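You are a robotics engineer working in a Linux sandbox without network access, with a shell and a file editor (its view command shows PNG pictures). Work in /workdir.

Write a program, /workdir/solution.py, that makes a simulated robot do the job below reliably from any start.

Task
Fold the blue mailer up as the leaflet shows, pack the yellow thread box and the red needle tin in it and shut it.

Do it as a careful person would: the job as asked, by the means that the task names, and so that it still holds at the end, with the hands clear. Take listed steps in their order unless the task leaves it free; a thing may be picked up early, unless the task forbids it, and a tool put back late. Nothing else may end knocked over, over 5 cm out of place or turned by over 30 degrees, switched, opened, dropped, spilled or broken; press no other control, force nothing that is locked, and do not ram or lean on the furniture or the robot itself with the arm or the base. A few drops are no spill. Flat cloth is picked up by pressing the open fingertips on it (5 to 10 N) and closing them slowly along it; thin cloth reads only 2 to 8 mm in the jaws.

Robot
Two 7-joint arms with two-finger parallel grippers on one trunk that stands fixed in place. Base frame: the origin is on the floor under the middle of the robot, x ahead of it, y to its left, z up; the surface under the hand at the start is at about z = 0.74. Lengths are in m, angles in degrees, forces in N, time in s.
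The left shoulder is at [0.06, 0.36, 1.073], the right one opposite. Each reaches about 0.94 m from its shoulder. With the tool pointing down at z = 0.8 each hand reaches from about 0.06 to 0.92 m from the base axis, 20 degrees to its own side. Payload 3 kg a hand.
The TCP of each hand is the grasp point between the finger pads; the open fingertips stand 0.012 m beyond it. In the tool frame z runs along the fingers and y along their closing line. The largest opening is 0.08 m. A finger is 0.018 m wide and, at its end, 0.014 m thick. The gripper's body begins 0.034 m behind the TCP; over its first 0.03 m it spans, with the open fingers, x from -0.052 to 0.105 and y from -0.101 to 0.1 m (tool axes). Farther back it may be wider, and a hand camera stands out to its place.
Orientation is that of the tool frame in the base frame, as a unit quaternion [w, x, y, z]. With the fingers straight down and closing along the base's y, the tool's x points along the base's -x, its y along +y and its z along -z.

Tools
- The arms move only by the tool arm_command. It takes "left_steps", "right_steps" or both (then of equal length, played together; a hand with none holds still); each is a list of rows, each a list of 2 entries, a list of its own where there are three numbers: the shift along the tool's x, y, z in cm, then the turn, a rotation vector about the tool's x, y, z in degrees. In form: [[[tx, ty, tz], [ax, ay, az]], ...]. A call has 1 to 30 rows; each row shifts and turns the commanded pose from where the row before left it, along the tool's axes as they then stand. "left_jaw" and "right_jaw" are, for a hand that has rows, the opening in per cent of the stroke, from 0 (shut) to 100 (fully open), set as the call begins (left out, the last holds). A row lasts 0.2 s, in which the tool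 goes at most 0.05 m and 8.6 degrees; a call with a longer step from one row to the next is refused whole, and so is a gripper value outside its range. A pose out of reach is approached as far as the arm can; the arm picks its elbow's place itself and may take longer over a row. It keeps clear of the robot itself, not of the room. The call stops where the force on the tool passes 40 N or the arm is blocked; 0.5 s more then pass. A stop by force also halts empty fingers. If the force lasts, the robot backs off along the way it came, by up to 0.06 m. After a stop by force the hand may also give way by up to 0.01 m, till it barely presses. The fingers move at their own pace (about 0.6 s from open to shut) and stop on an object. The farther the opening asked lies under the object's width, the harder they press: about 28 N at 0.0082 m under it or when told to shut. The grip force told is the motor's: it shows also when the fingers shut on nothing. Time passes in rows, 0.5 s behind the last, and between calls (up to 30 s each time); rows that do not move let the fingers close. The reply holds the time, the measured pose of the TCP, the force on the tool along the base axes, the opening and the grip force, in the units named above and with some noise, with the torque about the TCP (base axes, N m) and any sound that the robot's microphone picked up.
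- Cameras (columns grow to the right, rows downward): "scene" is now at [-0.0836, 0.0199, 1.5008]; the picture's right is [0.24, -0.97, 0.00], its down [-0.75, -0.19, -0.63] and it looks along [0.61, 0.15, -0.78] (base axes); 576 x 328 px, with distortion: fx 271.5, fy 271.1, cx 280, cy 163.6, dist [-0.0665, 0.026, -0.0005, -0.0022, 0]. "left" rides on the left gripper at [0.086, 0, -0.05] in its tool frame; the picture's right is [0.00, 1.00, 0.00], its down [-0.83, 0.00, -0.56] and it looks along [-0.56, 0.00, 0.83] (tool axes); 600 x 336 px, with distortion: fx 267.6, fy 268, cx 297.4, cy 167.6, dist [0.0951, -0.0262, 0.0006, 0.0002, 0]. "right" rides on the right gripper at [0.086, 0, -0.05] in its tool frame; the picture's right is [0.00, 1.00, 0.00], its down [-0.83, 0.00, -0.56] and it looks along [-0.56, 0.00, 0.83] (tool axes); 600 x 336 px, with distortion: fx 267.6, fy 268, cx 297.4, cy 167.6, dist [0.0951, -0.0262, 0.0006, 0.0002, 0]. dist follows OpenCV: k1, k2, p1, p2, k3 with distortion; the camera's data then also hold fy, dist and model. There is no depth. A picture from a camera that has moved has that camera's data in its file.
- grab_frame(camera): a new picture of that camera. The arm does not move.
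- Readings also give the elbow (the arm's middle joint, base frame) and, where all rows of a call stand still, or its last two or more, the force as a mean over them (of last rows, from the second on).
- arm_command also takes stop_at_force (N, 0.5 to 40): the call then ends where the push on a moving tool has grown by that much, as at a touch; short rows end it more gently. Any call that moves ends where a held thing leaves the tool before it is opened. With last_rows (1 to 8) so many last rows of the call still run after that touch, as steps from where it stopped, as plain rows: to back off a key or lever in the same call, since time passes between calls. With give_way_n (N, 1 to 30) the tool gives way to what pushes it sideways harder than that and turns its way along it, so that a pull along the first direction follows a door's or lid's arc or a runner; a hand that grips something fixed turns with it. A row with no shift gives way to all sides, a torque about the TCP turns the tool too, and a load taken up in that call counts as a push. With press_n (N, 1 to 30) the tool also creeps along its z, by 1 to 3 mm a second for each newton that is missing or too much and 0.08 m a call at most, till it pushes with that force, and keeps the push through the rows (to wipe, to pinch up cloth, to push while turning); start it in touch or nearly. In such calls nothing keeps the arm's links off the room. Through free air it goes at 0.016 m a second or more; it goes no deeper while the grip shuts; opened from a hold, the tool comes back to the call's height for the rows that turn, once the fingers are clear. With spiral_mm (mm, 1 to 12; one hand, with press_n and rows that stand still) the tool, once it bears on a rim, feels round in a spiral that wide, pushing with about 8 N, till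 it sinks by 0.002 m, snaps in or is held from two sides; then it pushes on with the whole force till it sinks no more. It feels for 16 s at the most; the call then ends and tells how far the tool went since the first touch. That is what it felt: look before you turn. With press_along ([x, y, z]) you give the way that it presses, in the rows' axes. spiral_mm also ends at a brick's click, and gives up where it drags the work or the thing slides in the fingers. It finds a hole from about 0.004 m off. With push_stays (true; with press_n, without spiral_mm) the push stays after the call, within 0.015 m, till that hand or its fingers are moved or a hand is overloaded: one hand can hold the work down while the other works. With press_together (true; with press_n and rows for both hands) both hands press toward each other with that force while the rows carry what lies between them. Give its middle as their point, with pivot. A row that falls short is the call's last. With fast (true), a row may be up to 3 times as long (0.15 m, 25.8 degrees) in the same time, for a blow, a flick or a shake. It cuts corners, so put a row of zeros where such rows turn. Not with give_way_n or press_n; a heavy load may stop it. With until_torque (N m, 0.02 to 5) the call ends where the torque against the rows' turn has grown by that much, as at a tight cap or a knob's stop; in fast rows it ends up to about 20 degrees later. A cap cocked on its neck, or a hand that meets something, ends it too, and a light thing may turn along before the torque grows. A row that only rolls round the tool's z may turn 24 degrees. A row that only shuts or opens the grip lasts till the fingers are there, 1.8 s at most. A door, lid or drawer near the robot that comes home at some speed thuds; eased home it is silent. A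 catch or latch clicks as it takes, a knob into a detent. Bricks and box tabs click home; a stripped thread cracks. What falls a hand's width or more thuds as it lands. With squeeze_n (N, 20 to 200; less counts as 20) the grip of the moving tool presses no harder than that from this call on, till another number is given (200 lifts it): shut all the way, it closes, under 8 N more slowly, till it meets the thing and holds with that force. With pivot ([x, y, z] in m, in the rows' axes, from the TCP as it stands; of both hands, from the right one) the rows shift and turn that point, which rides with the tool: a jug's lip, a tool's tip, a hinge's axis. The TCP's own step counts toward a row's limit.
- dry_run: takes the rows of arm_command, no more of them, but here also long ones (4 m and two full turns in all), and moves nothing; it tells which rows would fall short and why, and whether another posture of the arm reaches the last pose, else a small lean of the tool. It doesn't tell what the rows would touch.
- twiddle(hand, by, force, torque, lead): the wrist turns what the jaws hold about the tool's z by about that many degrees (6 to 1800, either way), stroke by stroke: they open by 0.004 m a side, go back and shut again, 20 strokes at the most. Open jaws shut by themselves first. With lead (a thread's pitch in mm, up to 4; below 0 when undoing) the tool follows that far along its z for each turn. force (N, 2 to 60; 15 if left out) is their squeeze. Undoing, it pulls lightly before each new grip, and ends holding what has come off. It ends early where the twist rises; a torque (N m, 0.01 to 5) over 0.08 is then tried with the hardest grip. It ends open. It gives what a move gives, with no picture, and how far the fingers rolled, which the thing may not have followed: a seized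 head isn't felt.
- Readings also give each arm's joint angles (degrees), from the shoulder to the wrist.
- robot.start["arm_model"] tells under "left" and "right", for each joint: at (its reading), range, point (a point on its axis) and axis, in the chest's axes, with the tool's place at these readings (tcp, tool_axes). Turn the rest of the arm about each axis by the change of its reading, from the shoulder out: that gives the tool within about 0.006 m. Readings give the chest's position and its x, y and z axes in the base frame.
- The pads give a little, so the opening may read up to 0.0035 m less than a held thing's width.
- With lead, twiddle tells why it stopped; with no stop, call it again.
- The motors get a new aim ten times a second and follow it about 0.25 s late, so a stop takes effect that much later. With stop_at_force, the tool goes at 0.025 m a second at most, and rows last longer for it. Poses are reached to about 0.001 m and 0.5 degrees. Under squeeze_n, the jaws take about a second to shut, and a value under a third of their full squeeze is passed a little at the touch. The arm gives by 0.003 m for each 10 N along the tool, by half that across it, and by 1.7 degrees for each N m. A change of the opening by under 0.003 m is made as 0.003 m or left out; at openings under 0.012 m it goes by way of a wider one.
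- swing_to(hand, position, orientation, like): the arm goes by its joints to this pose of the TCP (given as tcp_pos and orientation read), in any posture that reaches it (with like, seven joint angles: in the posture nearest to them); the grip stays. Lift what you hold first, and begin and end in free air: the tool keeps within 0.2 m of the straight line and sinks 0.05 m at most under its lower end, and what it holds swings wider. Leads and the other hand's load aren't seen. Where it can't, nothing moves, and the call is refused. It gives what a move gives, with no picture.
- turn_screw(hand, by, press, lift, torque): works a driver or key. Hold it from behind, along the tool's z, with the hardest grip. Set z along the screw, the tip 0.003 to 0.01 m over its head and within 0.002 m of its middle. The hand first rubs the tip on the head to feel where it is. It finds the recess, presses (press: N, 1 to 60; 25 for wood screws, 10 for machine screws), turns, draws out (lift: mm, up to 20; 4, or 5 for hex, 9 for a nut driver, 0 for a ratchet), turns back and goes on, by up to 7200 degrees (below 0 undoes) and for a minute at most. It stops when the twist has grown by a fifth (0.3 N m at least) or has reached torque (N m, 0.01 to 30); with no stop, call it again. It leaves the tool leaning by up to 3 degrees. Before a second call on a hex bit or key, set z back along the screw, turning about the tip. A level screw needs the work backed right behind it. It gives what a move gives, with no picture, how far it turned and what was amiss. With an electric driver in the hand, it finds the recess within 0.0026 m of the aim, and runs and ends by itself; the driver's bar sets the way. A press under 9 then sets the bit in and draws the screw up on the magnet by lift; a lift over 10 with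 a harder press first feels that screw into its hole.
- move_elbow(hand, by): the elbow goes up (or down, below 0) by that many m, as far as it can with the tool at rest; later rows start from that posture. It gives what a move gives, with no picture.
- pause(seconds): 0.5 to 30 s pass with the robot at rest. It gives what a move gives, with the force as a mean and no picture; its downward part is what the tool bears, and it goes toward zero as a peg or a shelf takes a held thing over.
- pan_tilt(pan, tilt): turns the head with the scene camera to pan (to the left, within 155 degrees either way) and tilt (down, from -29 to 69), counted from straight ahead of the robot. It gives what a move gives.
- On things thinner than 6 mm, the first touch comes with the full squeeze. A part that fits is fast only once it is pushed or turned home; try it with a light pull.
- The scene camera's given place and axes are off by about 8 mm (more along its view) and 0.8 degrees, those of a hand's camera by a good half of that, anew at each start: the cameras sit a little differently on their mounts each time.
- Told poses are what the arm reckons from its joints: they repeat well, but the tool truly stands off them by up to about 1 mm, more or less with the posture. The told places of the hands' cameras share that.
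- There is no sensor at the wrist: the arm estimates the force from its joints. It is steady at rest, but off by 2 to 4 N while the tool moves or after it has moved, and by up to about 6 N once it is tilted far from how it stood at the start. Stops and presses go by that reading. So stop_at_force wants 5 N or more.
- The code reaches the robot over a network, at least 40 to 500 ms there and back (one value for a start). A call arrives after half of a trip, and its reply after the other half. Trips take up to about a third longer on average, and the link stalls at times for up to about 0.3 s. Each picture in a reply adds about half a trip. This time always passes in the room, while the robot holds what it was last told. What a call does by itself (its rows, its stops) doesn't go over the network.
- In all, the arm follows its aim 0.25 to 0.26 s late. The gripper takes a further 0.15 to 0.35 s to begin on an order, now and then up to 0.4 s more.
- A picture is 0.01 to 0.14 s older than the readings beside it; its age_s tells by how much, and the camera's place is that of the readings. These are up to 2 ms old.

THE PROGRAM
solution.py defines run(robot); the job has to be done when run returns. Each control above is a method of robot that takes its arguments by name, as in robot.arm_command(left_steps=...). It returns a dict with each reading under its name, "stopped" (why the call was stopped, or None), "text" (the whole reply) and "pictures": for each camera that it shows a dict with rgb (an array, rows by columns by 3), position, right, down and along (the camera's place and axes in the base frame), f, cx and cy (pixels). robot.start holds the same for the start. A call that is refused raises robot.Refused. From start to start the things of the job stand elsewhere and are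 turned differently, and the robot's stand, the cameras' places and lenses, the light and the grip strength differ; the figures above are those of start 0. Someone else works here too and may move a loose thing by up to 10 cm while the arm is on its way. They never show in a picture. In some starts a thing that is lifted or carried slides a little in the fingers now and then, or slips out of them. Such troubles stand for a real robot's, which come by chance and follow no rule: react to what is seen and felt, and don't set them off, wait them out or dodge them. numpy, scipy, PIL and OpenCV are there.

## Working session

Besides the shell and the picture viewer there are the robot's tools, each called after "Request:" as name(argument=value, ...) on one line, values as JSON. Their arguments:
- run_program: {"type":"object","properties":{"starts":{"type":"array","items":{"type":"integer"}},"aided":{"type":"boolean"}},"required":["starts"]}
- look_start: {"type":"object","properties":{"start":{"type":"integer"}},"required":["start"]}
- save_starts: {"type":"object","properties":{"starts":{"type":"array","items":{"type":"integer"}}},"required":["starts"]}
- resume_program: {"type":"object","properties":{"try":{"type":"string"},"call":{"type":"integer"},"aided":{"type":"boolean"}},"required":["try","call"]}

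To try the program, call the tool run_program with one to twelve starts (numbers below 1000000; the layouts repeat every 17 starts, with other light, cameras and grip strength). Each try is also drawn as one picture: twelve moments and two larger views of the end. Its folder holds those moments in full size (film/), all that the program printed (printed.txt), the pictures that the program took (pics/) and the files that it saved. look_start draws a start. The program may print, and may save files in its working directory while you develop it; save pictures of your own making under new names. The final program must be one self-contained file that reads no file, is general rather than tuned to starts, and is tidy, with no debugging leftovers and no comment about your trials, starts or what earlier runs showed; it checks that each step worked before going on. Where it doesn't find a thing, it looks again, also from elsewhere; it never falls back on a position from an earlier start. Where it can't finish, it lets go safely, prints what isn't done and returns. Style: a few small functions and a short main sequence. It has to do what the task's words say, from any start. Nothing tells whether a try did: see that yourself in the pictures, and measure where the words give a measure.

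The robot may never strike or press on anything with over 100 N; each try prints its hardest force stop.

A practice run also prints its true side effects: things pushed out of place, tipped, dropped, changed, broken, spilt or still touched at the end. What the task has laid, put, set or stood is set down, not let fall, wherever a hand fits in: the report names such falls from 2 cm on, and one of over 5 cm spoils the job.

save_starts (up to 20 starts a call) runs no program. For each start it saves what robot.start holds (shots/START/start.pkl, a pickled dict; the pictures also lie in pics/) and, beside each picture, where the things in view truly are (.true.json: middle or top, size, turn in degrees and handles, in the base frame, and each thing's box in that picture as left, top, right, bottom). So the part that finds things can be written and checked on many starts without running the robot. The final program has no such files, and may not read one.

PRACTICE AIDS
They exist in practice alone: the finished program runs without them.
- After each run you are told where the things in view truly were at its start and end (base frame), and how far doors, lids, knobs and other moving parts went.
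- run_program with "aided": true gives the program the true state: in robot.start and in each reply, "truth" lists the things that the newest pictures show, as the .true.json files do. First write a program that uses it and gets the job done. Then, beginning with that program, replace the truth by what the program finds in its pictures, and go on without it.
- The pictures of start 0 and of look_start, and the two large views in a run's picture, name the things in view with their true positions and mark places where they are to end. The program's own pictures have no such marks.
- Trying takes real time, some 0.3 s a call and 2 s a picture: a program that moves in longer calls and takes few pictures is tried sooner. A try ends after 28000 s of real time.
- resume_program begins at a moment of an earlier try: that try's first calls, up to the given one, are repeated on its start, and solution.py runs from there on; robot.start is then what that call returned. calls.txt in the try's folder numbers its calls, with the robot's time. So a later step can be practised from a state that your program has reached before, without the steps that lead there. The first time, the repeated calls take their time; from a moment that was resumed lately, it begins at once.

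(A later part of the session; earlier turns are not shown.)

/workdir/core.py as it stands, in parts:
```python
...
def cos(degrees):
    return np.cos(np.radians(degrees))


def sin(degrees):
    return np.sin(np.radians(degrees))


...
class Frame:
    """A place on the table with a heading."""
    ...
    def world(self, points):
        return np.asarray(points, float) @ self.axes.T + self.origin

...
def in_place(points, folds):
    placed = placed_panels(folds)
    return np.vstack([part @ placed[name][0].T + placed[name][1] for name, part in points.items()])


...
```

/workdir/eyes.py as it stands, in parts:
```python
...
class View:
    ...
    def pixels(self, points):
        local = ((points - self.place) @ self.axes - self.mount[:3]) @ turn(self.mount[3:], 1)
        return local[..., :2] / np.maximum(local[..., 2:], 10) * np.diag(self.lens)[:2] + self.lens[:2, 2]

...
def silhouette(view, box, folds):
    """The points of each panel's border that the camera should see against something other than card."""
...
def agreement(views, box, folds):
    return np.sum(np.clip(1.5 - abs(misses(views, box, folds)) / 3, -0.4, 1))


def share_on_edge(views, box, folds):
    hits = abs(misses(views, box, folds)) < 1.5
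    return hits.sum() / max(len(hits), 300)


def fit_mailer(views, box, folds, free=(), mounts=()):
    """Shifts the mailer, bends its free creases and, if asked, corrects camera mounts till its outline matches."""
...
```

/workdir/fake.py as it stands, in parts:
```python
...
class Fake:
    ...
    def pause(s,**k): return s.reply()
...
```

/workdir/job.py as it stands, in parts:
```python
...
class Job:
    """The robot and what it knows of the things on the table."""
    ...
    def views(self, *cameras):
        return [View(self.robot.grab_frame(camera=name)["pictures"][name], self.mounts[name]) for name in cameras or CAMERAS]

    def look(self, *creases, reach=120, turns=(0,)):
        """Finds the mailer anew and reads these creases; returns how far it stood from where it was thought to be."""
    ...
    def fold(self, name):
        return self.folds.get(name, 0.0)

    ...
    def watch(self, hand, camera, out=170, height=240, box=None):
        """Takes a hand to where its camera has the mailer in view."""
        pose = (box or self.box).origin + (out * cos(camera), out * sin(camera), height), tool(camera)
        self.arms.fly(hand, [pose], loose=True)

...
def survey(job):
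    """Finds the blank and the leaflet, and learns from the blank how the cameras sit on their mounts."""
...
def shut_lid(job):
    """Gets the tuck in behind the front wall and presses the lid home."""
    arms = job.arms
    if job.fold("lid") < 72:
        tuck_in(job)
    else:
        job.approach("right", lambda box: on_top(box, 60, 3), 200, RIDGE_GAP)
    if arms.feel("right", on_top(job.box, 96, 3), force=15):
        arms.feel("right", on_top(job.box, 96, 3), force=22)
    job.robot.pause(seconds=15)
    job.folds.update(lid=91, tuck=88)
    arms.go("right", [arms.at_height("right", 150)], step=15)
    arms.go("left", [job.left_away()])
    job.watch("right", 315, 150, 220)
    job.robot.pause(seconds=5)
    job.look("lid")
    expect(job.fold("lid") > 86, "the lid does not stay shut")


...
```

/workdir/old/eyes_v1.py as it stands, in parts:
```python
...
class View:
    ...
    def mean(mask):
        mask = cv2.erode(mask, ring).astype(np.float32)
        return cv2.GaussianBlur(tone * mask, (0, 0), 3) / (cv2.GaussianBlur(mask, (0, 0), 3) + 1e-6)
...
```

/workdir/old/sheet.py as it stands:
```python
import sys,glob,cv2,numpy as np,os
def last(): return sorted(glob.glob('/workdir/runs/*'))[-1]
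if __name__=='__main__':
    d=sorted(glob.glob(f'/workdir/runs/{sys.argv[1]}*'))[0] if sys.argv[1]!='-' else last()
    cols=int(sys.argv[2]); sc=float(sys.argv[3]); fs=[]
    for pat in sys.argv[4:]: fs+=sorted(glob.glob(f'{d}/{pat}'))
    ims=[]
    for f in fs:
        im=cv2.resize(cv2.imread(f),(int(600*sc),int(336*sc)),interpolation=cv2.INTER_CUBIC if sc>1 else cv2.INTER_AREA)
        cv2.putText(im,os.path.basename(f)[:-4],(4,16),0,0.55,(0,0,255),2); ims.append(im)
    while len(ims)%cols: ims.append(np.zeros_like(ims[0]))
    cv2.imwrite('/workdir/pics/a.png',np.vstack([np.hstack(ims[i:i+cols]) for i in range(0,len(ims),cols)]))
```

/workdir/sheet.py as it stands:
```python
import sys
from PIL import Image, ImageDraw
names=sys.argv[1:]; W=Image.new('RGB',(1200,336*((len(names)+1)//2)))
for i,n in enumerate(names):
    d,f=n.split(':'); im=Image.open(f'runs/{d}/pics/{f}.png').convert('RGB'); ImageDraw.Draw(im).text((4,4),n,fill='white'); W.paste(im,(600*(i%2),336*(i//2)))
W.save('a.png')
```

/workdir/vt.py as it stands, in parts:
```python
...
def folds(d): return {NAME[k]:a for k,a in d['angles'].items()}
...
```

```bash
cd /workdir && cmp solution.py old/solution_091.py; cat runs/091_start237/printed.txt; ls runs/091_start237/pics | grep png | tail -42 | tr '\n' ' '; ls runs/091_start237/film
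```

```text
shut_lid: the lid does not stay shut.
shut_lid: the lid does not stay shut.
shut_lid: the lid does not stay shut.
shut_lid: the lid does not stay shut.
Not done: shutting the lid
314_scene.png 315_left.png 316_right.png 318_scene.png 319_left.png 320_right.png 331_scene.png 332_left.png 333_right.png 335_scene.png 336_left.png 337_right.png 356_scene.png 357_left.png 358_right.png 369_scene.png 370_left.png 371_right.png 373_scene.png 374_left.png 375_right.png 384_scene.png 385_left.png 386_right.png 397_scene.png 398_left.png 399_right.png 401_scene.png 402_left.png 403_right.png 411_scene.png 412_left.png 413_right.png 424_scene.png 425_left.png 426_right.png 428_scene.png 429_left.png 430_right.png 438_scene.png 439_left.png 440_right.png 00_0s.png
01_49s.png
02_106s.png
03_188s.png
04_282s.png
05_424s.png
06_487s.png
07_584s.png
08_668s.png
09_759s.png
10_820s.png
11_874s.png
```

View /workdir/runs/091_start237/film.png

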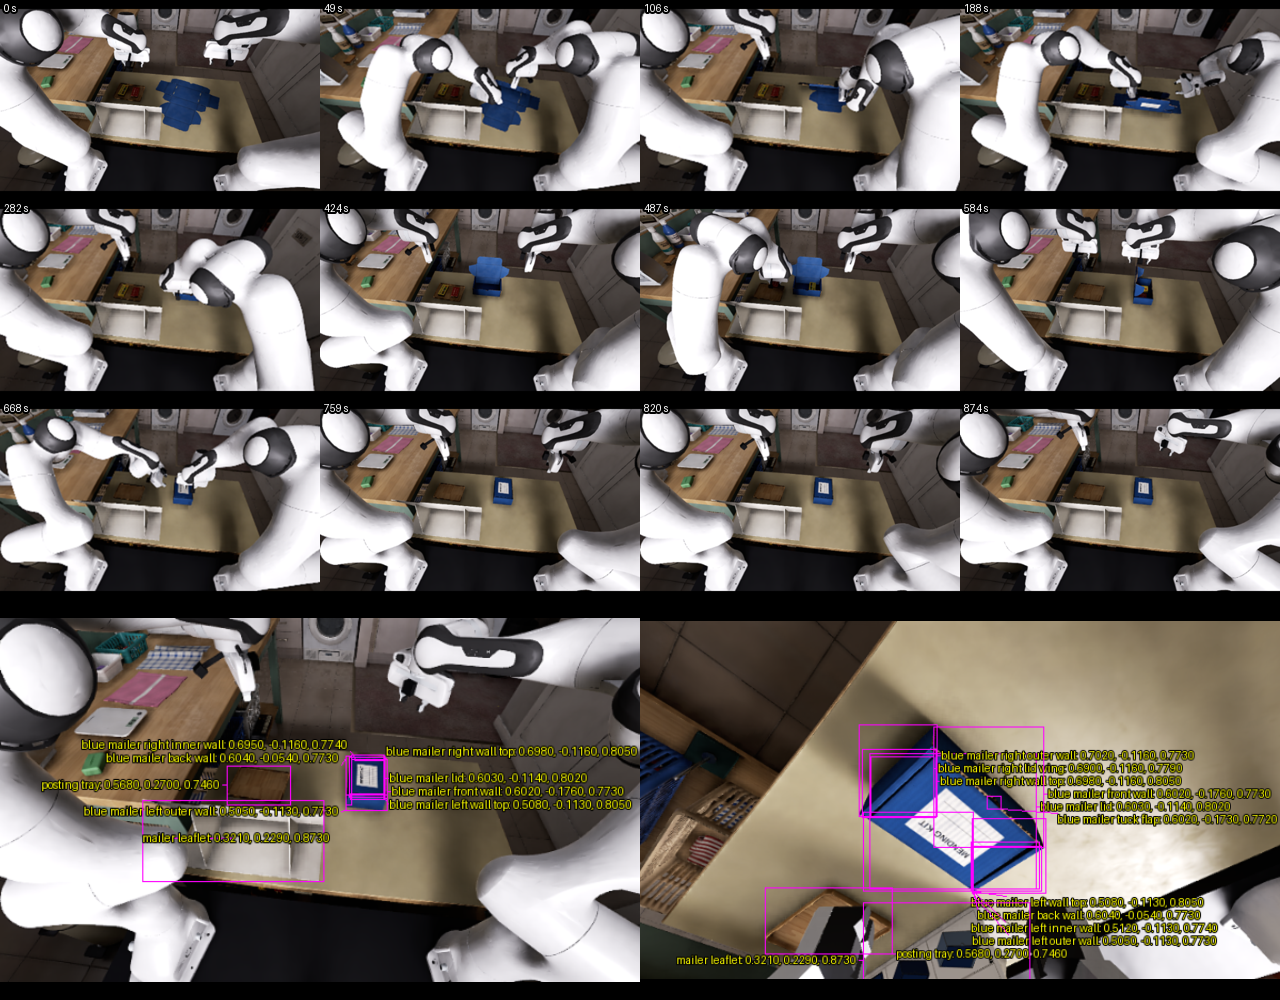

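```bash
cd /workdir && cat > replay_lid.py <<'E'
"""Replays survey and the last look of plain runs from their saved pictures."""
import sys,json,glob,types,numpy as np
from PIL import Image
from multiprocessing import Pool
def pic(f):
    j=json.load(open(f)); j['rgb']=np.array(Image.open(f[:-4]+'png').convert('RGB')); return j
def load(d):
    m=types.ModuleType('s'); exec(''.join(open(n).read() for n in ('core.py','eyes.py','job.py')),m.__dict__)
    al=sorted(glob.glob(d+'/pics/*.json')); fs=al[3:]
    class R:
        def grab_frame(s,camera):
            f=fs.pop(0); assert camera in f,f; return {'pictures':{camera:pic(f)}}
    m.Arms=lambda r:None; m.Job.watch=lambda *a:None
    job=m.Job(R()); m.survey(job)
    job.folds={(n,s):90 for n in ("front ear","back ear","outer","top","inner") for s in (1,-1)}
    job.folds.update({('wing',1):89,('wing',-1):89},front=89,back=89,lid=91,tuck=88)
    c=pic(al[-1]); w=1000*np.array(c['position'])[:2]
    job.box=m.Frame(*(w-236*np.array([m.cos(315),m.sin(315)])),270)
    return m,job,al,fs
def one(d):
    m,job,al,fs=load(d); fs[:]=al[-3:]
    job.look('lid'); fs[:]=al[-3:]; v=job.views()
    sc=[round(m.agreement(v,job.box,{**job.folds,'lid':a})) for a in (79,83,87,91,95)]
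    return f"{d[5:]} box {job.box.x:.0f},{job.box.y:.0f},{job.box.yaw:.0f} lid {job.fold('lid'):.1f} share {[round(m.share_on_edge([x],job.box,job.folds),2) for x in v]} {sc} bright {v[2].rgb.mean():.0f}"
if __name__=='__main__':
    ds=[d for d in sorted(glob.glob('runs/088_*')+glob.glob('runs/091_*')+glob.glob('runs/093_*')) if 'start227' not in d]
    print('\n'.join(Pool(6).map(one,ds)))
E
timeout 500 python replay_lid.py; python sheet.py 091_start237:356_scene 091_start237:357_left 091_start237:358_right 091_start237:440_right
```

```text
088_start224 box 667,-115,268 lid 89.7 share [np.float64(0.98), np.float64(0.67), np.float64(0.36)] [703, 738, 771, 765, 724] bright 109
088_start225 box 655,-162,269 lid 90.4 share [np.float64(0.99), np.float64(0.79), np.float64(0.46)] [642, 675, 718, 747, 690] bright 122
088_start226 box 652,-113,269 lid 90.0 share [np.float64(0.98), np.float64(0.63), np.float64(0.45)] [610, 635, 652, 626, 609] bright 103
088_start228 box 605,-161,270 lid 89.7 share [np.float64(1.0), np.float64(0.64), np.float64(0.35)] [586, 616, 636, 643, 599] bright 103
088_start229 box 607,-108,269 lid 90.9 share [np.float64(0.97), np.float64(0.65), np.float64(0.36)] [618, 660, 691, 690, 659] bright 139
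088_start230 box 604,-112,270 lid 90.4 share [np.float64(0.99), np.float64(0.65), np.float64(0.34)] [605, 626, 645, 658, 610] bright 122
088_start231 box 650,-175,269 lid 90.2 share [np.float64(1.0), np.float64(0.78), np.float64(0.31)] [611, 630, 676, 708, 650] bright 130
088_start232 box 614,-115,268 lid 90.6 share [np.float64(0.98), np.float64(0.64), np.float64(0.36)] [629, 677, 699, 693, 665] bright 108
088_start233 box 700,-111,269 lid 90.1 share [np.float64(1.0), np.float64(0.68), np.float64(0.46)] [614, 638, 703, 724, 671] bright 113
088_start234 box 699,-118,269 lid 90.8 share [np.float64(0.82), np.float64(0.68), np.float64(0.35)] [571, 593, 620, 661, 615] bright 96
088_start235 box 642,-106,270 lid 89.7 share [np.float64(0.96), np.float64(0.5), np.float64(0.32)] [566, 564, 581, 572, 533] bright 99
091_start236 box 627,-113,269 lid 91.3 share [np.float64(0.96), np.float64(0.57), np.float64(0.35)] [614, 655, 698, 702, 666] bright 102
091_start237 box 604,-112,269 lid 84.7 share [np.float64(0.96), np.float64(0.48), np.float64(0.46)] [653, 674, 682, 667, 636] bright 116
091_start238 box 628,-105,268 lid 88.9 share [np.float64(0.99), np.float64(0.56), np.float64(0.37)] [625, 676, 708, 680, 656] bright 151
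091_start239 box 606,-112,268 lid 90.2 share [np.float64(0.99), np.float64(0.72), np.float64(0.47)] [642, 672, 699, 694, 658] bright 104
091_start240 box 623,-110,270 lid 89.6 share [np.float64(0.92), np.float64(0.61), np.float64(0.4)] [690, 715, 737, 733, 683] bright 104
091_start241 box 665,-107,269 lid 90.0 share [np.float64(0.99), np.float64(0.63), np.float64(0.45)] [632, 671, 715, 695, 651] bright 124
091_start242 box 647,-163,269 lid 89.4 share [np.float64(0.99), np.float64(0.63), np.float64(0.43)] [666, 690, 739, 737, 692] bright 107
091_start243 box 650,-118,269 lid 88.6 share [np.float64(0.98), np.float64(0.4), np.float64(0.48)] [555, 584, 610, 583, 545] bright 127
091_start244 box 604,-106,269 lid 90.8 share [np.float64(0.99), np.float64(0.78), np.float64(0.4)] [643, 680, 715, 738, 689] bright 117
091_start245 box 603,-168,269 lid 90.2 share [np.float64(0.98), np.float64(0.81), np.float64(0.42)] [606, 624, 661, 682, 627] bright 93
091_start246 box 605,-113,269 lid 89.4 share [np.float64(1.0), np.float64(0.55), np.float64(0.49)] [672, 701, 707, 696, 649] bright 118
091_start247 box 600,-115,269 lid 90.1 share [np.float64(0.97), np.float64(0.77), np.float64(0.38)] [620, 657, 684, 704, 650] bright 103
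```

View /workdir/a.png

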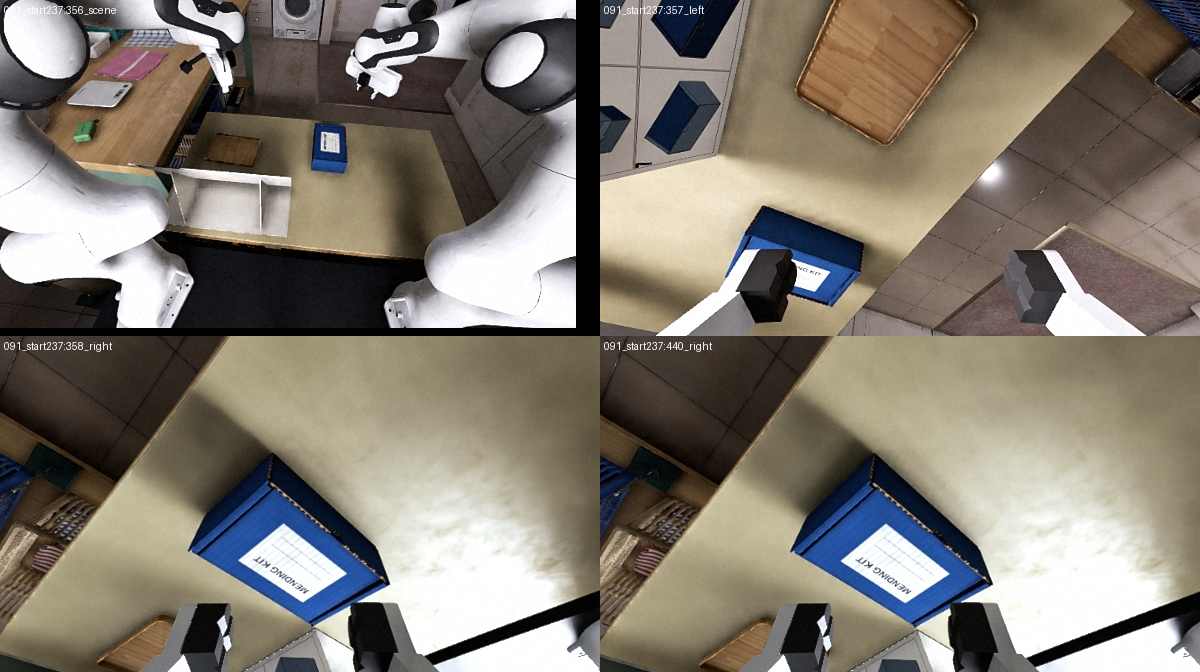

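```bash
cd /workdir && cat > ovlid.py <<'E'
import sys,numpy as np,cv2
from replay_lid import *
m,job,al,fs=load('runs/'+sys.argv[1]); fs[:]=al[-3:]; job.look('lid'); fs[:]=al[-3:]; V=job.views()
rows=[]
for v in V:
    pts=v.pixels(job.box.world(m.in_place(m.silhouette(v,job.box,job.folds),job.folds))); c=pts.mean(0).astype(int); r=max(40,int(np.ptp(pts,axis=0).max()*.65))
    out=[]
    for im in (v.rgb.astype(np.uint8),np.dstack([(v.off_card<0)*200]*3).astype(np.uint8)):
        im=cv2.copyMakeBorder(im,200,200,200,200,0)[c[1]-r+200:c[1]+r+200,c[0]-r+200:c[0]+r+200]; im=cv2.resize(im,(400,400))
        for p in pts: cv2.circle(im,tuple(((p-c+r+.5)*200/r).astype(int)),1,(255,0,0),-1)
        out.append(im)
    rows.append(np.vstack(out))
Image.fromarray(np.hstack(rows)).save('a.png')
for sub in ([0],[1],[2],[0,1],[0,2],[1,2]):
    vs=[V[i] for i in sub]; b,f=m.fit_mailer(vs,job.box,{**job.folds,'lid':91},['lid']); print(sub,round(f['lid'],1),round(b.x),round(b.y))
E
python ovlid.py 091_start237
```

```text
[0] 83.2 605 -112
[1] 90.1 603 -113
[2] 96.3 603 -111
[0, 1] 89.6 604 -113
[0, 2] 85.0 604 -112
[1, 2] 89.5 603 -112
```

View /workdir/a.png

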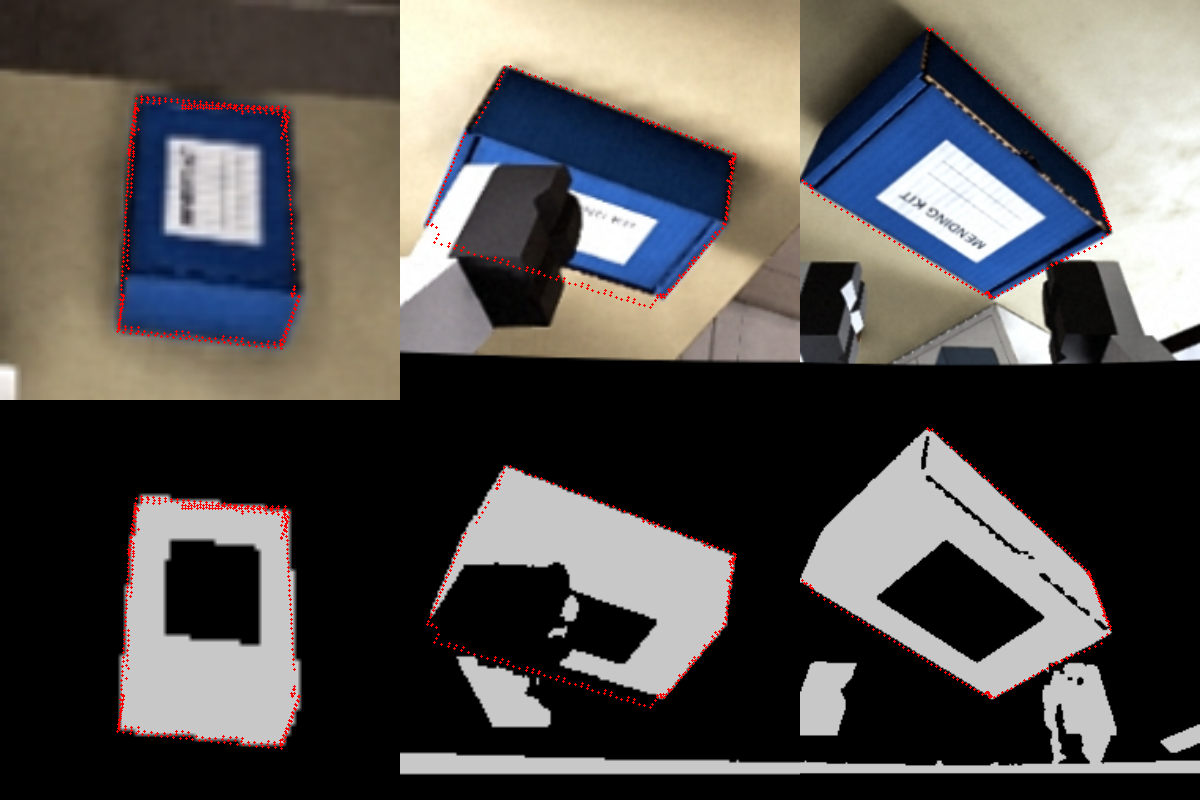

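```bash
cd /workdir && python - <<'E'
s=open('job.py').read()
a='''    job.watch("right", 315, 150, 220)
    job.robot.pause(seconds=5)
'''
assert s.count(a)==1
s=s.replace(a,'''    job.watch("right", 315, 150, 220)
    job.watch("left", 90, 140, 250)  # From behind, the lid's front edge shows against the table.
    job.robot.pause(seconds=3)
''')
open('job.py','w').write(s)
E
cat core.py eyes.py job.py > solution.py && diff solution.py old/solution_091.py; timeout 500 python check.py 0 1 2 3 4 6 7 13 16 | cut -c1-200 | tail -20
```

```text
1204,1205c1204
<     job.watch("left", 90, 140, 250)  # From behind, the lid's front edge shows against the table.
<     job.robot.pause(seconds=3)
---
>     job.robot.pause(seconds=5)
raise_walls/take_front_wall hands=10(s0,n3)[149,-370,56] [321,-407,43]
overfold_front hands=14(s0,n1)[229,-175,12] [265,-330,57]
roll_wall1/curl_flap Rleaf=19(s4,n2)[222,-236,87]
shut_lid     hands=12(s6,n2)[279,-221,61] [280,-261,214]
time 577.3999999999997
```

```bash
cd /workdir && for f in core eyes job; do cp $f.py old/${f}_092.py; done; cp solution.py old/solution_092.py
```

```text
(no output)
```

Request:
run_program(starts=[237,248,249,250,251,252,253,254,255,256,257,258], aided=false)

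```text
start 237: the program ran to its end; ended at 677 s after 323 calls; force stops 0; side effects: none; picture: runs/092_start237/film.png
truly, at the start (base frame, m): blue mailer middle [0.606, -0.151, 0.741], turned 73.0 degrees; yellow thread box middle [0.571, 0.314, 0.754], turned -7.0 degrees; blue mailer inside top [0.602, -0.15, 0.743], turned 73.0 degrees; red needle tin middle [0.565, 0.225, 0.753], turned 0.0 degrees; posting tray middle [0.568, 0.27, 0.746], turned -4.0 degrees; mailer leaflet middle [0.321, 0.228, 0.873], turned 91.0 degrees; blue mailer right inner wall middle [0.663, 0.039, 0.741], turned to 0.0 degrees (shut 90.0, open 0.0); blue mailer right wall top middle [0.653, 0.007, 0.741], turned to 0.0 degrees (shut 90.0, open 0.0); blue mailer left outer wall middle [0.569, -0.276, 0.741], turned to 0.0 degrees (shut 90.0, open 0.0); blue mailer right back ear middle [0.553, -0.008, 0.741], turned to 0.0 degrees (shut 90.0, open 0.0); blue mailer left wall top middle [0.559, -0.309, 0.741], turned to 0.0 degrees (shut 90.0, open 0.0); blue mailer left back ear middle [0.483, -0.242, 0.741], turned to 0.0 degrees (shut 90.0, open 0.0); blue mailer left inner wall middle [0.549, -0.342, 0.741], turned to 0.0 degrees (shut 90.0, open 0.0); blue mailer right lid wing middle [0.46, 0.008, 0.741], turned to 0.0 degrees (shut 90.0, open 0.0); blue mailer right outer wall middle [0.643, -0.027, 0.741], turned to 0.0 degrees (shut 90.0, open 0.0); blue mailer left front ear middle [0.659, -0.295, 0.741], turned to -0.0 degrees (shut 90.0, open 0.0)
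truly, at the end (base frame, m): blue mailer right wall top middle [0.695, -0.115, 0.805], turned to 88.9 degrees (shut 90.0, open 0.0); blue mailer right lid wing middle [0.688, -0.114, 0.779], turned to 89.1 degrees (shut 90.0, open 0.0); blue mailer right outer wall middle [0.699, -0.116, 0.773], turned to 89.6 degrees (shut 90.0, open 0.0); blue mailer right inner wall middle [0.692, -0.115, 0.774], turned to 90.5 degrees (shut 90.0, open 0.0); blue mailer lid middle [0.6, -0.111, 0.802], turned to 91.4 degrees (shut 90.0, open 0.0); blue mailer front wall middle [0.598, -0.174, 0.773], turned to 89.4 degrees (shut 90.0, open 0.0); blue mailer tuck flap middle [0.598, -0.171, 0.772], turned to 88.2 degrees (shut 90.0, open 0.0); blue mailer back wall middle [0.602, -0.051, 0.773], turned to 90.8 degrees (shut 90.0, open 0.0); blue mailer left wall top middle [0.505, -0.108, 0.805], turned to 88.5 degrees (shut 90.0, open 0.0); blue mailer left lid wing middle [0.513, -0.108, 0.779], turned to 89.2 degrees (shut 90.0, open 0.0); blue mailer left inner wall middle [0.509, -0.109, 0.774], turned to 90.8 degrees (shut 90.0, open 0.0); blue mailer left outer wall middle [0.502, -0.108, 0.773], turned to 89.6 degrees (shut 90.0, open 0.0); posting tray middle [0.568, 0.27, 0.746], turned -4.0 degrees; mailer leaflet middle [0.321, 0.228, 0.873], turned 91.0 degrees
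truly, parts that move: blue mailer right inner wall turns from 90 (shut) to 0 (open) degrees: 0 at the start, 0 to 106 on the way, 90.5 at the end; blue mailer right wall top turns from 90 (shut) to 0 (open) degrees: 0 at the start, -0.1 to 99.7 on the way, 88.9 at the end; blue mailer left outer wall turns from 90 (shut) to 0 (open) degrees: 0 at the start, -2.5 to 90.4 on the way, 89.6 at the end; blue mailer right back ear turns from 90 (shut) to 0 (open) degrees: 0 at the start, 0 to 147.5 on the way, 89.5 at the end; blue mailer left wall top turns from 90 (shut) to 0 (open) degrees: 0 at the start, 0 to 96.8 on the way, 88.5 at the end; blue mailer left back ear turns from 90 (shut) to 0 (open) degrees: 0 at the start, -0.2 to 155.5 on the way, 89.6 at the end; blue mailer left inner wall turns from 90 (shut) to 0 (open) degrees: 0 at the start, 0 to 111.1 on the way, 90.8 at the end; blue mailer right lid wing turns from 90 (shut) to 0 (open) degrees: 0 at the start, 0 to 155.1 on the way, 89.1 at the end
The mailer is folded, packed and shut.

start 248: the program ran to its end; ended at 856 s after 361 calls; force stops 0; side effects: none; picture: runs/092_start248/film.png
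truly, at the start (base frame, m): blue mailer middle [0.637, -0.321, 0.741], turned 105.0 degrees; yellow thread box middle [0.572, 0.151, 0.754], turned 81.0 degrees; blue mailer inside top [0.633, -0.322, 0.743], turned 105.0 degrees; red needle tin middle [0.662, 0.142, 0.753], turned 88.0 degrees; blue mailer right lid wing middle [0.429, -0.262, 0.741], turned to 0.0 degrees (shut 90.0, open 0.0); blue mailer right back ear middle [0.517, -0.226, 0.741], turned to 0.0 degrees (shut 90.0, open 0.0); blue mailer lid middle [0.458, -0.368, 0.741], turned to -0.0 degrees (shut 90.0, open 0.0); blue mailer back wall middle [0.547, -0.345, 0.741], turned to -0.0 degrees (shut 90.0, open 0.0); blue mailer tuck flap middle [0.373, -0.391, 0.741], turned to -0.0 degrees (shut 90.0, open 0.0); posting tray middle [0.617, 0.147, 0.746], turned 84.0 degrees; blue mailer right outer wall middle [0.604, -0.196, 0.741], turned to 0.0 degrees (shut 90.0, open 0.0); blue mailer right wall top middle [0.595, -0.162, 0.741], turned to 0.0 degrees (shut 90.0, open 0.0); blue mailer right inner wall middle [0.586, -0.129, 0.741], turned to 0.0 degrees (shut 90.0, open 0.0); blue mailer left lid wing middle [0.485, -0.475, 0.741], turned to 0.0 degrees (shut 90.0, open 0.0); mailer leaflet middle [0.375, 0.08, 0.873], turned 87.0 degrees; blue mailer left back ear middle [0.579, -0.463, 0.741], turned to 0.0 degrees (shut 90.0, open 0.0)
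truly, at the end (base frame, m): blue mailer right wall top middle [0.748, -0.178, 0.805], turned to 88.3 degrees (shut 90.0, open 0.0); blue mailer right lid wing middle [0.74, -0.177, 0.779], turned to 90.6 degrees (shut 90.0, open 0.0); blue mailer right inner wall middle [0.744, -0.178, 0.774], turned to 91.1 degrees (shut 90.0, open 0.0); blue mailer right outer wall middle [0.752, -0.178, 0.773], turned to 89.6 degrees (shut 90.0, open 0.0); blue mailer lid middle [0.653, -0.176, 0.802], turned to 91.2 degrees (shut 90.0, open 0.0); blue mailer front wall middle [0.652, -0.238, 0.773], turned to 89.4 degrees (shut 90.0, open 0.0); blue mailer tuck flap middle [0.652, -0.235, 0.772], turned to 88.4 degrees (shut 90.0, open 0.0); blue mailer back wall middle [0.654, -0.116, 0.773], turned to 91.0 degrees (shut 90.0, open 0.0); blue mailer left wall top middle [0.558, -0.175, 0.805], turned to 87.4 degrees (shut 90.0, open 0.0); blue mailer left lid wing middle [0.566, -0.175, 0.779], turned to 90.6 degrees (shut 90.0, open 0.0); blue mailer left inner wall middle [0.562, -0.175, 0.774], turned to 91.9 degrees (shut 90.0, open 0.0); blue mailer left outer wall middle [0.554, -0.175, 0.773], turned to 89.6 degrees (shut 90.0, open 0.0); posting tray middle [0.627, 0.147, 0.746], turned 83.0 degrees; mailer leaflet middle [0.375, 0.08, 0.873], turned 87.0 degrees
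truly, parts that move: blue mailer right lid wing turns from 90 (shut) to 0 (open) degrees: 0 at the start, 0 to 158.5 on the way, 90.6 at the end; blue mailer right back ear turns from 90 (shut) to 0 (open) degrees: 0 at the start, 0 to 148.7 on the way, 89.6 at the end; blue mailer lid turns from 90 (shut) to 0 (open) degrees: -0 at the start, -3.3 to 91.2 on the way, 91.2 at the end; blue mailer back wall turns from 90 (shut) to 0 (open) degrees: -0 at the start, -0 to 137.8 on the way, 91 at the end; blue mailer tuck flap turns from 90 (shut) to 0 (open) degrees: -0 at the start, -0.8 to 119.3 on the way, 88.4 at the end; blue mailer right outer wall turns from 90 (shut) to 0 (open) degrees: 0 at the start, -2 to 90.4 on the way, 89.6 at the end; blue mailer right wall top turns from 90 (shut) to 0 (open) degrees: 0 at the start, -0.1 to 99.6 on the way, 88.3 at the end; blue mailer right inner wall turns from 90 (shut) to 0 (open) degrees: 0 at the start, 0 to 109.2 on the way, 91.1 at the end
The mailer is folded, packed and shut.

start 249: the program ran to its end; ended at 767 s after 337 calls; force stops 0; side effects: none; picture: runs/092_start249/film.png
truly, at the start (base frame, m): blue mailer middle [0.659, -0.205, 0.741], turned 87.0 degrees; yellow thread box middle [0.54, 0.273, 0.754], turned 69.0 degrees; blue mailer inside top [0.655, -0.205, 0.743], turned 87.0 degrees; red needle tin middle [0.626, 0.245, 0.753], turned 76.0 degrees; blue mailer left lid wing middle [0.469, -0.307, 0.741], turned to 0.0 degrees (shut 90.0, open 0.0); blue mailer lid middle [0.475, -0.196, 0.741], turned to -0.0 degrees (shut 90.0, open 0.0); blue mailer back wall middle [0.566, -0.201, 0.741], turned to -0.0 degrees (shut 90.0, open 0.0); blue mailer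 left back ear middle [0.562, -0.323, 0.741], turned to 0.0 degrees (shut 90.0, open 0.0); blue mailer tuck flap middle [0.387, -0.192, 0.741], turned to -0.0 degrees (shut 90.0, open 0.0); blue mailer left outer wall middle [0.653, -0.335, 0.741], turned to 0.0 degrees (shut 90.0, open 0.0); blue mailer right lid wing middle [0.479, -0.086, 0.741], turned to 0.0 degrees (shut 90.0, open 0.0); blue mailer left wall top middle [0.652, -0.369, 0.741], turned to 0.0 degrees (shut 90.0, open 0.0); blue mailer right back ear middle [0.573, -0.078, 0.741], turned to 0.0 degrees (shut 90.0, open 0.0); blue mailer left inner wall middle [0.65, -0.404, 0.741], turned to 0.0 degrees (shut 90.0, open 0.0); blue mailer right outer wall middle [0.665, -0.075, 0.741], turned to 0.0 degrees (shut 90.0, open 0.0); posting tray middle [0.583, 0.259, 0.746], turned 72.0 degrees
truly, at the end (base frame, m): blue mailer right wall top middle [0.714, -0.12, 0.805], turned to 89.8 degrees (shut 90.0, open 0.0); blue mailer right lid wing middle [0.706, -0.119, 0.779], turned to 89.1 degrees (shut 90.0, open 0.0); blue mailer right outer wall middle [0.717, -0.12, 0.773], turned to 89.6 degrees (shut 90.0, open 0.0); blue mailer right inner wall middle [0.71, -0.12, 0.774], turned to 89.5 degrees (shut 90.0, open 0.0); blue mailer lid middle [0.619, -0.117, 0.802], turned to 91.3 degrees (shut 90.0, open 0.0); blue mailer front wall middle [0.617, -0.179, 0.773], turned to 89.4 degrees (shut 90.0, open 0.0); blue mailer tuck flap middle [0.617, -0.176, 0.772], turned to 88.3 degrees (shut 90.0, open 0.0); blue mailer back wall middle [0.62, -0.056, 0.773], turned to 90.9 degrees (shut 90.0, open 0.0); blue mailer left wall top middle [0.524, -0.115, 0.805], turned to 88.8 degrees (shut 90.0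, open 0.0); blue mailer left lid wing middle [0.531, -0.115, 0.779], turned to 89.1 degrees (shut 90.0, open 0.0); blue mailer left inner wall middle [0.527, -0.115, 0.774], turned to 90.6 degrees (shut 90.0, open 0.0); blue mailer left outer wall middle [0.52, -0.115, 0.773], turned to 89.6 degrees (shut 90.0, open 0.0); posting tray middle [0.583, 0.259, 0.746], turned 72.0 degrees; mailer leaflet middle [0.336, 0.183, 0.873], turned 87.0 degrees
truly, parts that move: blue mailer left lid wing turns from 90 (shut) to 0 (open) degrees: 0 at the start, 0 to 153.9 on the way, 89.1 at the end; blue mailer lid turns from 90 (shut) to 0 (open) degrees: -0 at the start, -3.8 to 91.3 on the way, 91.3 at the end; blue mailer back wall turns from 90 (shut) to 0 (open) degrees: -0 at the start, -0 to 137.5 on the way, 90.9 at the end; blue mailer left back ear turns from 90 (shut) to 0 (open) degrees: 0 at the start, -0.2 to 152.8 on the way, 89.5 at the end; blue mailer tuck flap turns from 90 (shut) to 0 (open) degrees: -0 at the start, -0.6 to 118.8 on the way, 88.3 at the end; blue mailer left outer wall turns from 90 (shut) to 0 (open) degrees: 0 at the start, -2.4 to 90.5 on the way, 89.6 at the end; blue mailer right lid wing turns from 90 (shut) to 0 (open) degrees: 0 at the start, 0 to 152.9 on the way, 89.1 at the end; blue mailer left wall top turns from 90 (shut) to 0 (open) degrees: 0 at the start, 0 to 97.8 on the way, 88.8 at the end
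The mailer is folded, packed and shut.

start 250: the program ran to its end; ended at 761 s after 338 calls; force stops 0; side effects: none; picture: runs/092_start250/film.png
truly, at the start (base frame, m): blue mailer middle [0.723, -0.212, 0.741], turned 73.0 degrees; yellow thread box middle [0.724, 0.288, 0.754], turned -68.0 degrees; blue mailer inside top [0.719, -0.211, 0.743], turned 73.0 degrees; red needle tin middle [0.643, 0.25, 0.753], turned -61.0 degrees; mailer leaflet middle [0.444, 0.178, 0.873], turned 89.0 degrees; blue mailer left lid wing middle [0.513, -0.262, 0.741], turned to 0.0 degrees (shut 90.0, open 0.0); blue mailer left back ear middle [0.599, -0.301, 0.741], turned to 0.0 degrees (shut 90.0, open 0.0); blue mailer lid middle [0.547, -0.157, 0.741], turned to -0.0 degrees (shut 90.0, open 0.0); blue mailer back wall middle [0.634, -0.184, 0.741], turned to -0.0 degrees (shut 90.0, open 0.0); blue mailer tuck flap middle [0.463, -0.13, 0.741], turned to -0.0 degrees (shut 90.0, open 0.0); blue mailer left outer wall middle [0.684, -0.336, 0.741], turned to 0.0 degrees (shut 90.0, open 0.0); blue mailer left wall top middle [0.673, -0.369, 0.741], turned to 0.0 degrees (shut 90.0, open 0.0); blue mailer right lid wing middle [0.579, -0.051, 0.741], turned to 0.0 degrees (shut 90.0, open 0.0); blue mailer left inner wall middle [0.663, -0.402, 0.741], turned to 0.0 degrees (shut 90.0, open 0.0); blue mailer right back ear middle [0.672, -0.068, 0.741], turned to 0.0 degrees (shut 90.0, open 0.0); posting tray middle [0.684, 0.269, 0.746], turned -65.0 degrees
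truly, at the end (base frame, m): blue mailer right wall top middle [0.794, -0.116, 0.805], turned to 89.9 degrees (shut 90.0, open 0.0); blue mailer right front ear middle [0.793, -0.151, 0.772], turned to 89.5 degrees (shut 90.0, open 0.0); blue mailer right lid wing middle [0.786, -0.116, 0.779], turned to 89.4 degrees (shut 90.0, open 0.0); blue mailer right outer wall middle [0.798, -0.116, 0.773], turned to 89.6 degrees (shut 90.0, open 0.0); blue mailer right inner wall middle [0.79, -0.116, 0.774], turned to 89.4 degrees (shut 90.0, open 0.0); blue mailer lid middle [0.699, -0.114, 0.802], turned to 91.1 degrees (shut 90.0, open 0.0); blue mailer front wall middle [0.698, -0.176, 0.773], turned to 89.3 degrees (shut 90.0, open 0.0); blue mailer tuck flap middle [0.698, -0.173, 0.772], turned to 88.5 degrees (shut 90.0, open 0.0); blue mailer back wall middle [0.7, -0.053, 0.773], turned to 91.1 degrees (shut 90.0, open 0.0); blue mailer left wall top middle [0.604, -0.112, 0.805], turned to 87.7 degrees (shut 90.0, open 0.0); blue mailer left lid wing middle [0.612, -0.112, 0.779], turned to 89.4 degrees (shut 90.0, open 0.0); blue mailer left inner wall middle [0.608, -0.112, 0.774], turned to 91.6 degrees (shut 90.0, open 0.0); blue mailer left outer wall middle [0.601, -0.112, 0.773], turned to 89.6 degrees (shut 90.0, open 0.0); mailer leaflet middle [0.444, 0.178, 0.873], turned 89.0 degrees; posting tray middle [0.695, 0.274, 0.746], turned -66.0 degrees
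truly, parts that move: blue mailer left lid wing turns from 90 (shut) to 0 (open) degrees: 0 at the start, -0.1 to 157.6 on the way, 89.4 at the end; blue mailer left back ear turns from 90 (shut) to 0 (open) degrees: 0 at the start, -0.3 to 154.5 on the way, 89.5 at the end; blue mailer lid turns from 90 (shut) to 0 (open) degrees: -0 at the start, -3.8 to 91.1 on the way, 91.1 at the end; blue mailer back wall turns from 90 (shut) to 0 (open) degrees: -0 at the start, -0 to 137.5 on the way, 91.1 at the end; blue mailer tuck flap turns from 90 (shut) to 0 (open) degrees: -0 at the start, -0 to 122.7 on the way, 88.5 at the end; blue mailer left outer wall turns from 90 (shut) to 0 (open) degrees: 0 at the start, -2.3 to 90.4 on the way, 89.6 at the end; blue mailer left wall top turns from 90 (shut) to 0 (open) degrees: 0 at the start, 0 to 89.1 on the way, 87.7 at the end; blue mailer right lid wing turns from 90 (shut) to 0 (open) degrees: 0 at the start, 0 to 156.9 on the way, 89.4 at the end
The mailer is folded, packed and shut.

start 251: the program ran to its end; ended at 704 s after 324 calls; force stops 0; side effects: none; picture: runs/092_start251/film.png
truly, at the start (base frame, m): blue mailer middle [0.687, -0.242, 0.741], turned 97.0 degrees; yellow thread box middle [0.695, 0.163, 0.754], turned -163.0 degrees; blue mailer inside top [0.683, -0.242, 0.743], turned 97.0 degrees; red needle tin middle [0.665, 0.248, 0.753], turned -156.0 degrees; mailer leaflet middle [0.439, 0.125, 0.873], turned 91.0 degrees; posting tray middle [0.68, 0.206, 0.746], turned -160.0 degrees; blue mailer lid middle [0.504, -0.266, 0.741], turned to -0.0 degrees (shut 90.0, open 0.0); blue mailer back wall middle [0.594, -0.254, 0.741], turned to -0.0 degrees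 (shut 90.0, open 0.0); blue mailer tuck flap middle [0.417, -0.277, 0.741], turned to -0.0 degrees (shut 90.0, open 0.0); blue mailer right lid wing middle [0.489, -0.156, 0.741], turned to 0.0 degrees (shut 90.0, open 0.0); blue mailer left lid wing middle [0.517, -0.375, 0.741], turned to 0.0 degrees (shut 90.0, open 0.0); blue mailer right back ear middle [0.58, -0.132, 0.741], turned to 0.0 degrees (shut 90.0, open 0.0); blue mailer left back ear middle [0.612, -0.375, 0.741], turned to 0.0 degrees (shut 90.0, open 0.0); blue mailer right outer wall middle [0.67, -0.113, 0.741], turned to 0.0 degrees (shut 90.0, open 0.0); blue mailer left outer wall middle [0.704, -0.371, 0.741], turned to 0.0 degrees (shut 90.0, open 0.0); blue mailer right wall top middle [0.666, -0.078, 0.741], turned to 0.0 degrees (shut 90.0, open 0.0)
truly, at the end (base frame, m): blue mailer right wall top middle [0.794, -0.127, 0.805], turned to 89.1 degrees (shut 90.0, open 0.0); blue mailer right front ear middle [0.794, -0.161, 0.772], turned to 89.5 degrees (shut 90.0, open 0.0); blue mailer right lid wing middle [0.785, -0.126, 0.779], turned to 91.4 degrees (shut 90.0, open 0.0); blue mailer right inner wall middle [0.79, -0.127, 0.774], turned to 90.3 degrees (shut 90.0, open 0.0); blue mailer right outer wall middle [0.797, -0.127, 0.773], turned to 89.6 degrees (shut 90.0, open 0.0); blue mailer lid middle [0.699, -0.126, 0.802], turned to 91.4 degrees (shut 90.0, open 0.0); blue mailer front wall middle [0.699, -0.189, 0.773], turned to 89.4 degrees (shut 90.0, open 0.0); blue mailer tuck flap middle [0.699, -0.185, 0.772], turned to 88.1 degrees (shut 90.0, open 0.0); blue mailer back wall middle [0.699, -0.066, 0.773], turned to 90.8 degrees (shut 90.0, open 0.0); blue mailer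 left wall top middle [0.604, -0.127, 0.805], turned to 87.8 degrees (shut 90.0, open 0.0); blue mailer left lid wing middle [0.612, -0.126, 0.779], turned to 90.5 degrees (shut 90.0, open 0.0); blue mailer left inner wall middle [0.607, -0.127, 0.774], turned to 91.6 degrees (shut 90.0, open 0.0); blue mailer left outer wall middle [0.6, -0.127, 0.773], turned to 89.6 degrees (shut 90.0, open 0.0); posting tray middle [0.681, 0.206, 0.746], turned -160.0 degrees; mailer leaflet middle [0.439, 0.125, 0.873], turned 91.0 degrees
truly, parts that move: blue mailer lid turns from 90 (shut) to 0 (open) degrees: -0 at the start, -3.3 to 91.4 on the way, 91.4 at the end; blue mailer back wall turns from 90 (shut) to 0 (open) degrees: -0 at the start, -0 to 137.8 on the way, 90.8 at the end; blue mailer tuck flap turns from 90 (shut) to 0 (open) degrees: -0 at the start, -0.3 to 125.5 on the way, 88.1 at the end; blue mailer right lid wing turns from 90 (shut) to 0 (open) degrees: 0 at the start, 0 to 160.4 on the way, 91.4 at the end; blue mailer left lid wing turns from 90 (shut) to 0 (open) degrees: 0 at the start, -1 to 158.5 on the way, 90.5 at the end; blue mailer right back ear turns from 90 (shut) to 0 (open) degrees: 0 at the start, 0 to 147 on the way, 89.6 at the end; blue mailer left back ear turns from 90 (shut) to 0 (open) degrees: 0 at the start, -0.2 to 150.7 on the way, 89.6 at the end; blue mailer right outer wall turns from 90 (shut) to 0 (open) degrees: 0 at the start, -1.6 to 90.4 on the way, 89.6 at the end
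The mailer is folded, packed and shut.

start 252: the program ran to its end; ended at 657 s after 329 calls; force stops 0; side effects: none; picture: runs/092_start252/film.png
truly, at the start (base frame, m): blue mailer middle [0.654, -0.115, 0.741], turned 96.0 degrees; yellow thread box middle [0.635, 0.322, 0.754], turned -177.0 degrees; blue mailer inside top [0.65, -0.115, 0.743], turned 96.0 degrees; red needle tin middle [0.626, 0.412, 0.753], turned -170.0 degrees; mailer leaflet middle [0.367, 0.279, 0.873], turned 90.0 degrees; blue mailer back wall middle [0.561, -0.125, 0.741], turned to -0.0 degrees (shut 90.0, open 0.0); posting tray middle [0.631, 0.367, 0.746], turned -174.0 degrees; blue mailer front wall middle [0.746, -0.105, 0.741], turned to 0.0 degrees (shut 90.0, open 0.0); blue mailer left outer wall middle [0.667, -0.244, 0.741], turned to 0.0 degrees (shut 90.0, open 0.0); blue mailer left back ear middle [0.575, -0.246, 0.741], turned to 0.0 degrees (shut 90.0, open 0.0); blue mailer right outer wall middle [0.64, 0.014, 0.741], turned to 0.0 degrees (shut 90.0, open 0.0); blue mailer right back ear middle [0.55, -0.003, 0.741], turned to 0.0 degrees (shut 90.0, open 0.0); blue mailer lid middle [0.47, -0.134, 0.741], turned to -0.0 degrees (shut 90.0, open 0.0); blue mailer left wall top middle [0.671, -0.279, 0.741], turned to 0.0 degrees (shut 90.0, open 0.0); blue mailer left front ear middle [0.758, -0.227, 0.741], turned to -0.0 degrees (shut 90.0, open 0.0); blue mailer right wall top middle [0.637, 0.049, 0.741], turned to 0.0 degrees (shut 90.0, open 0.0)
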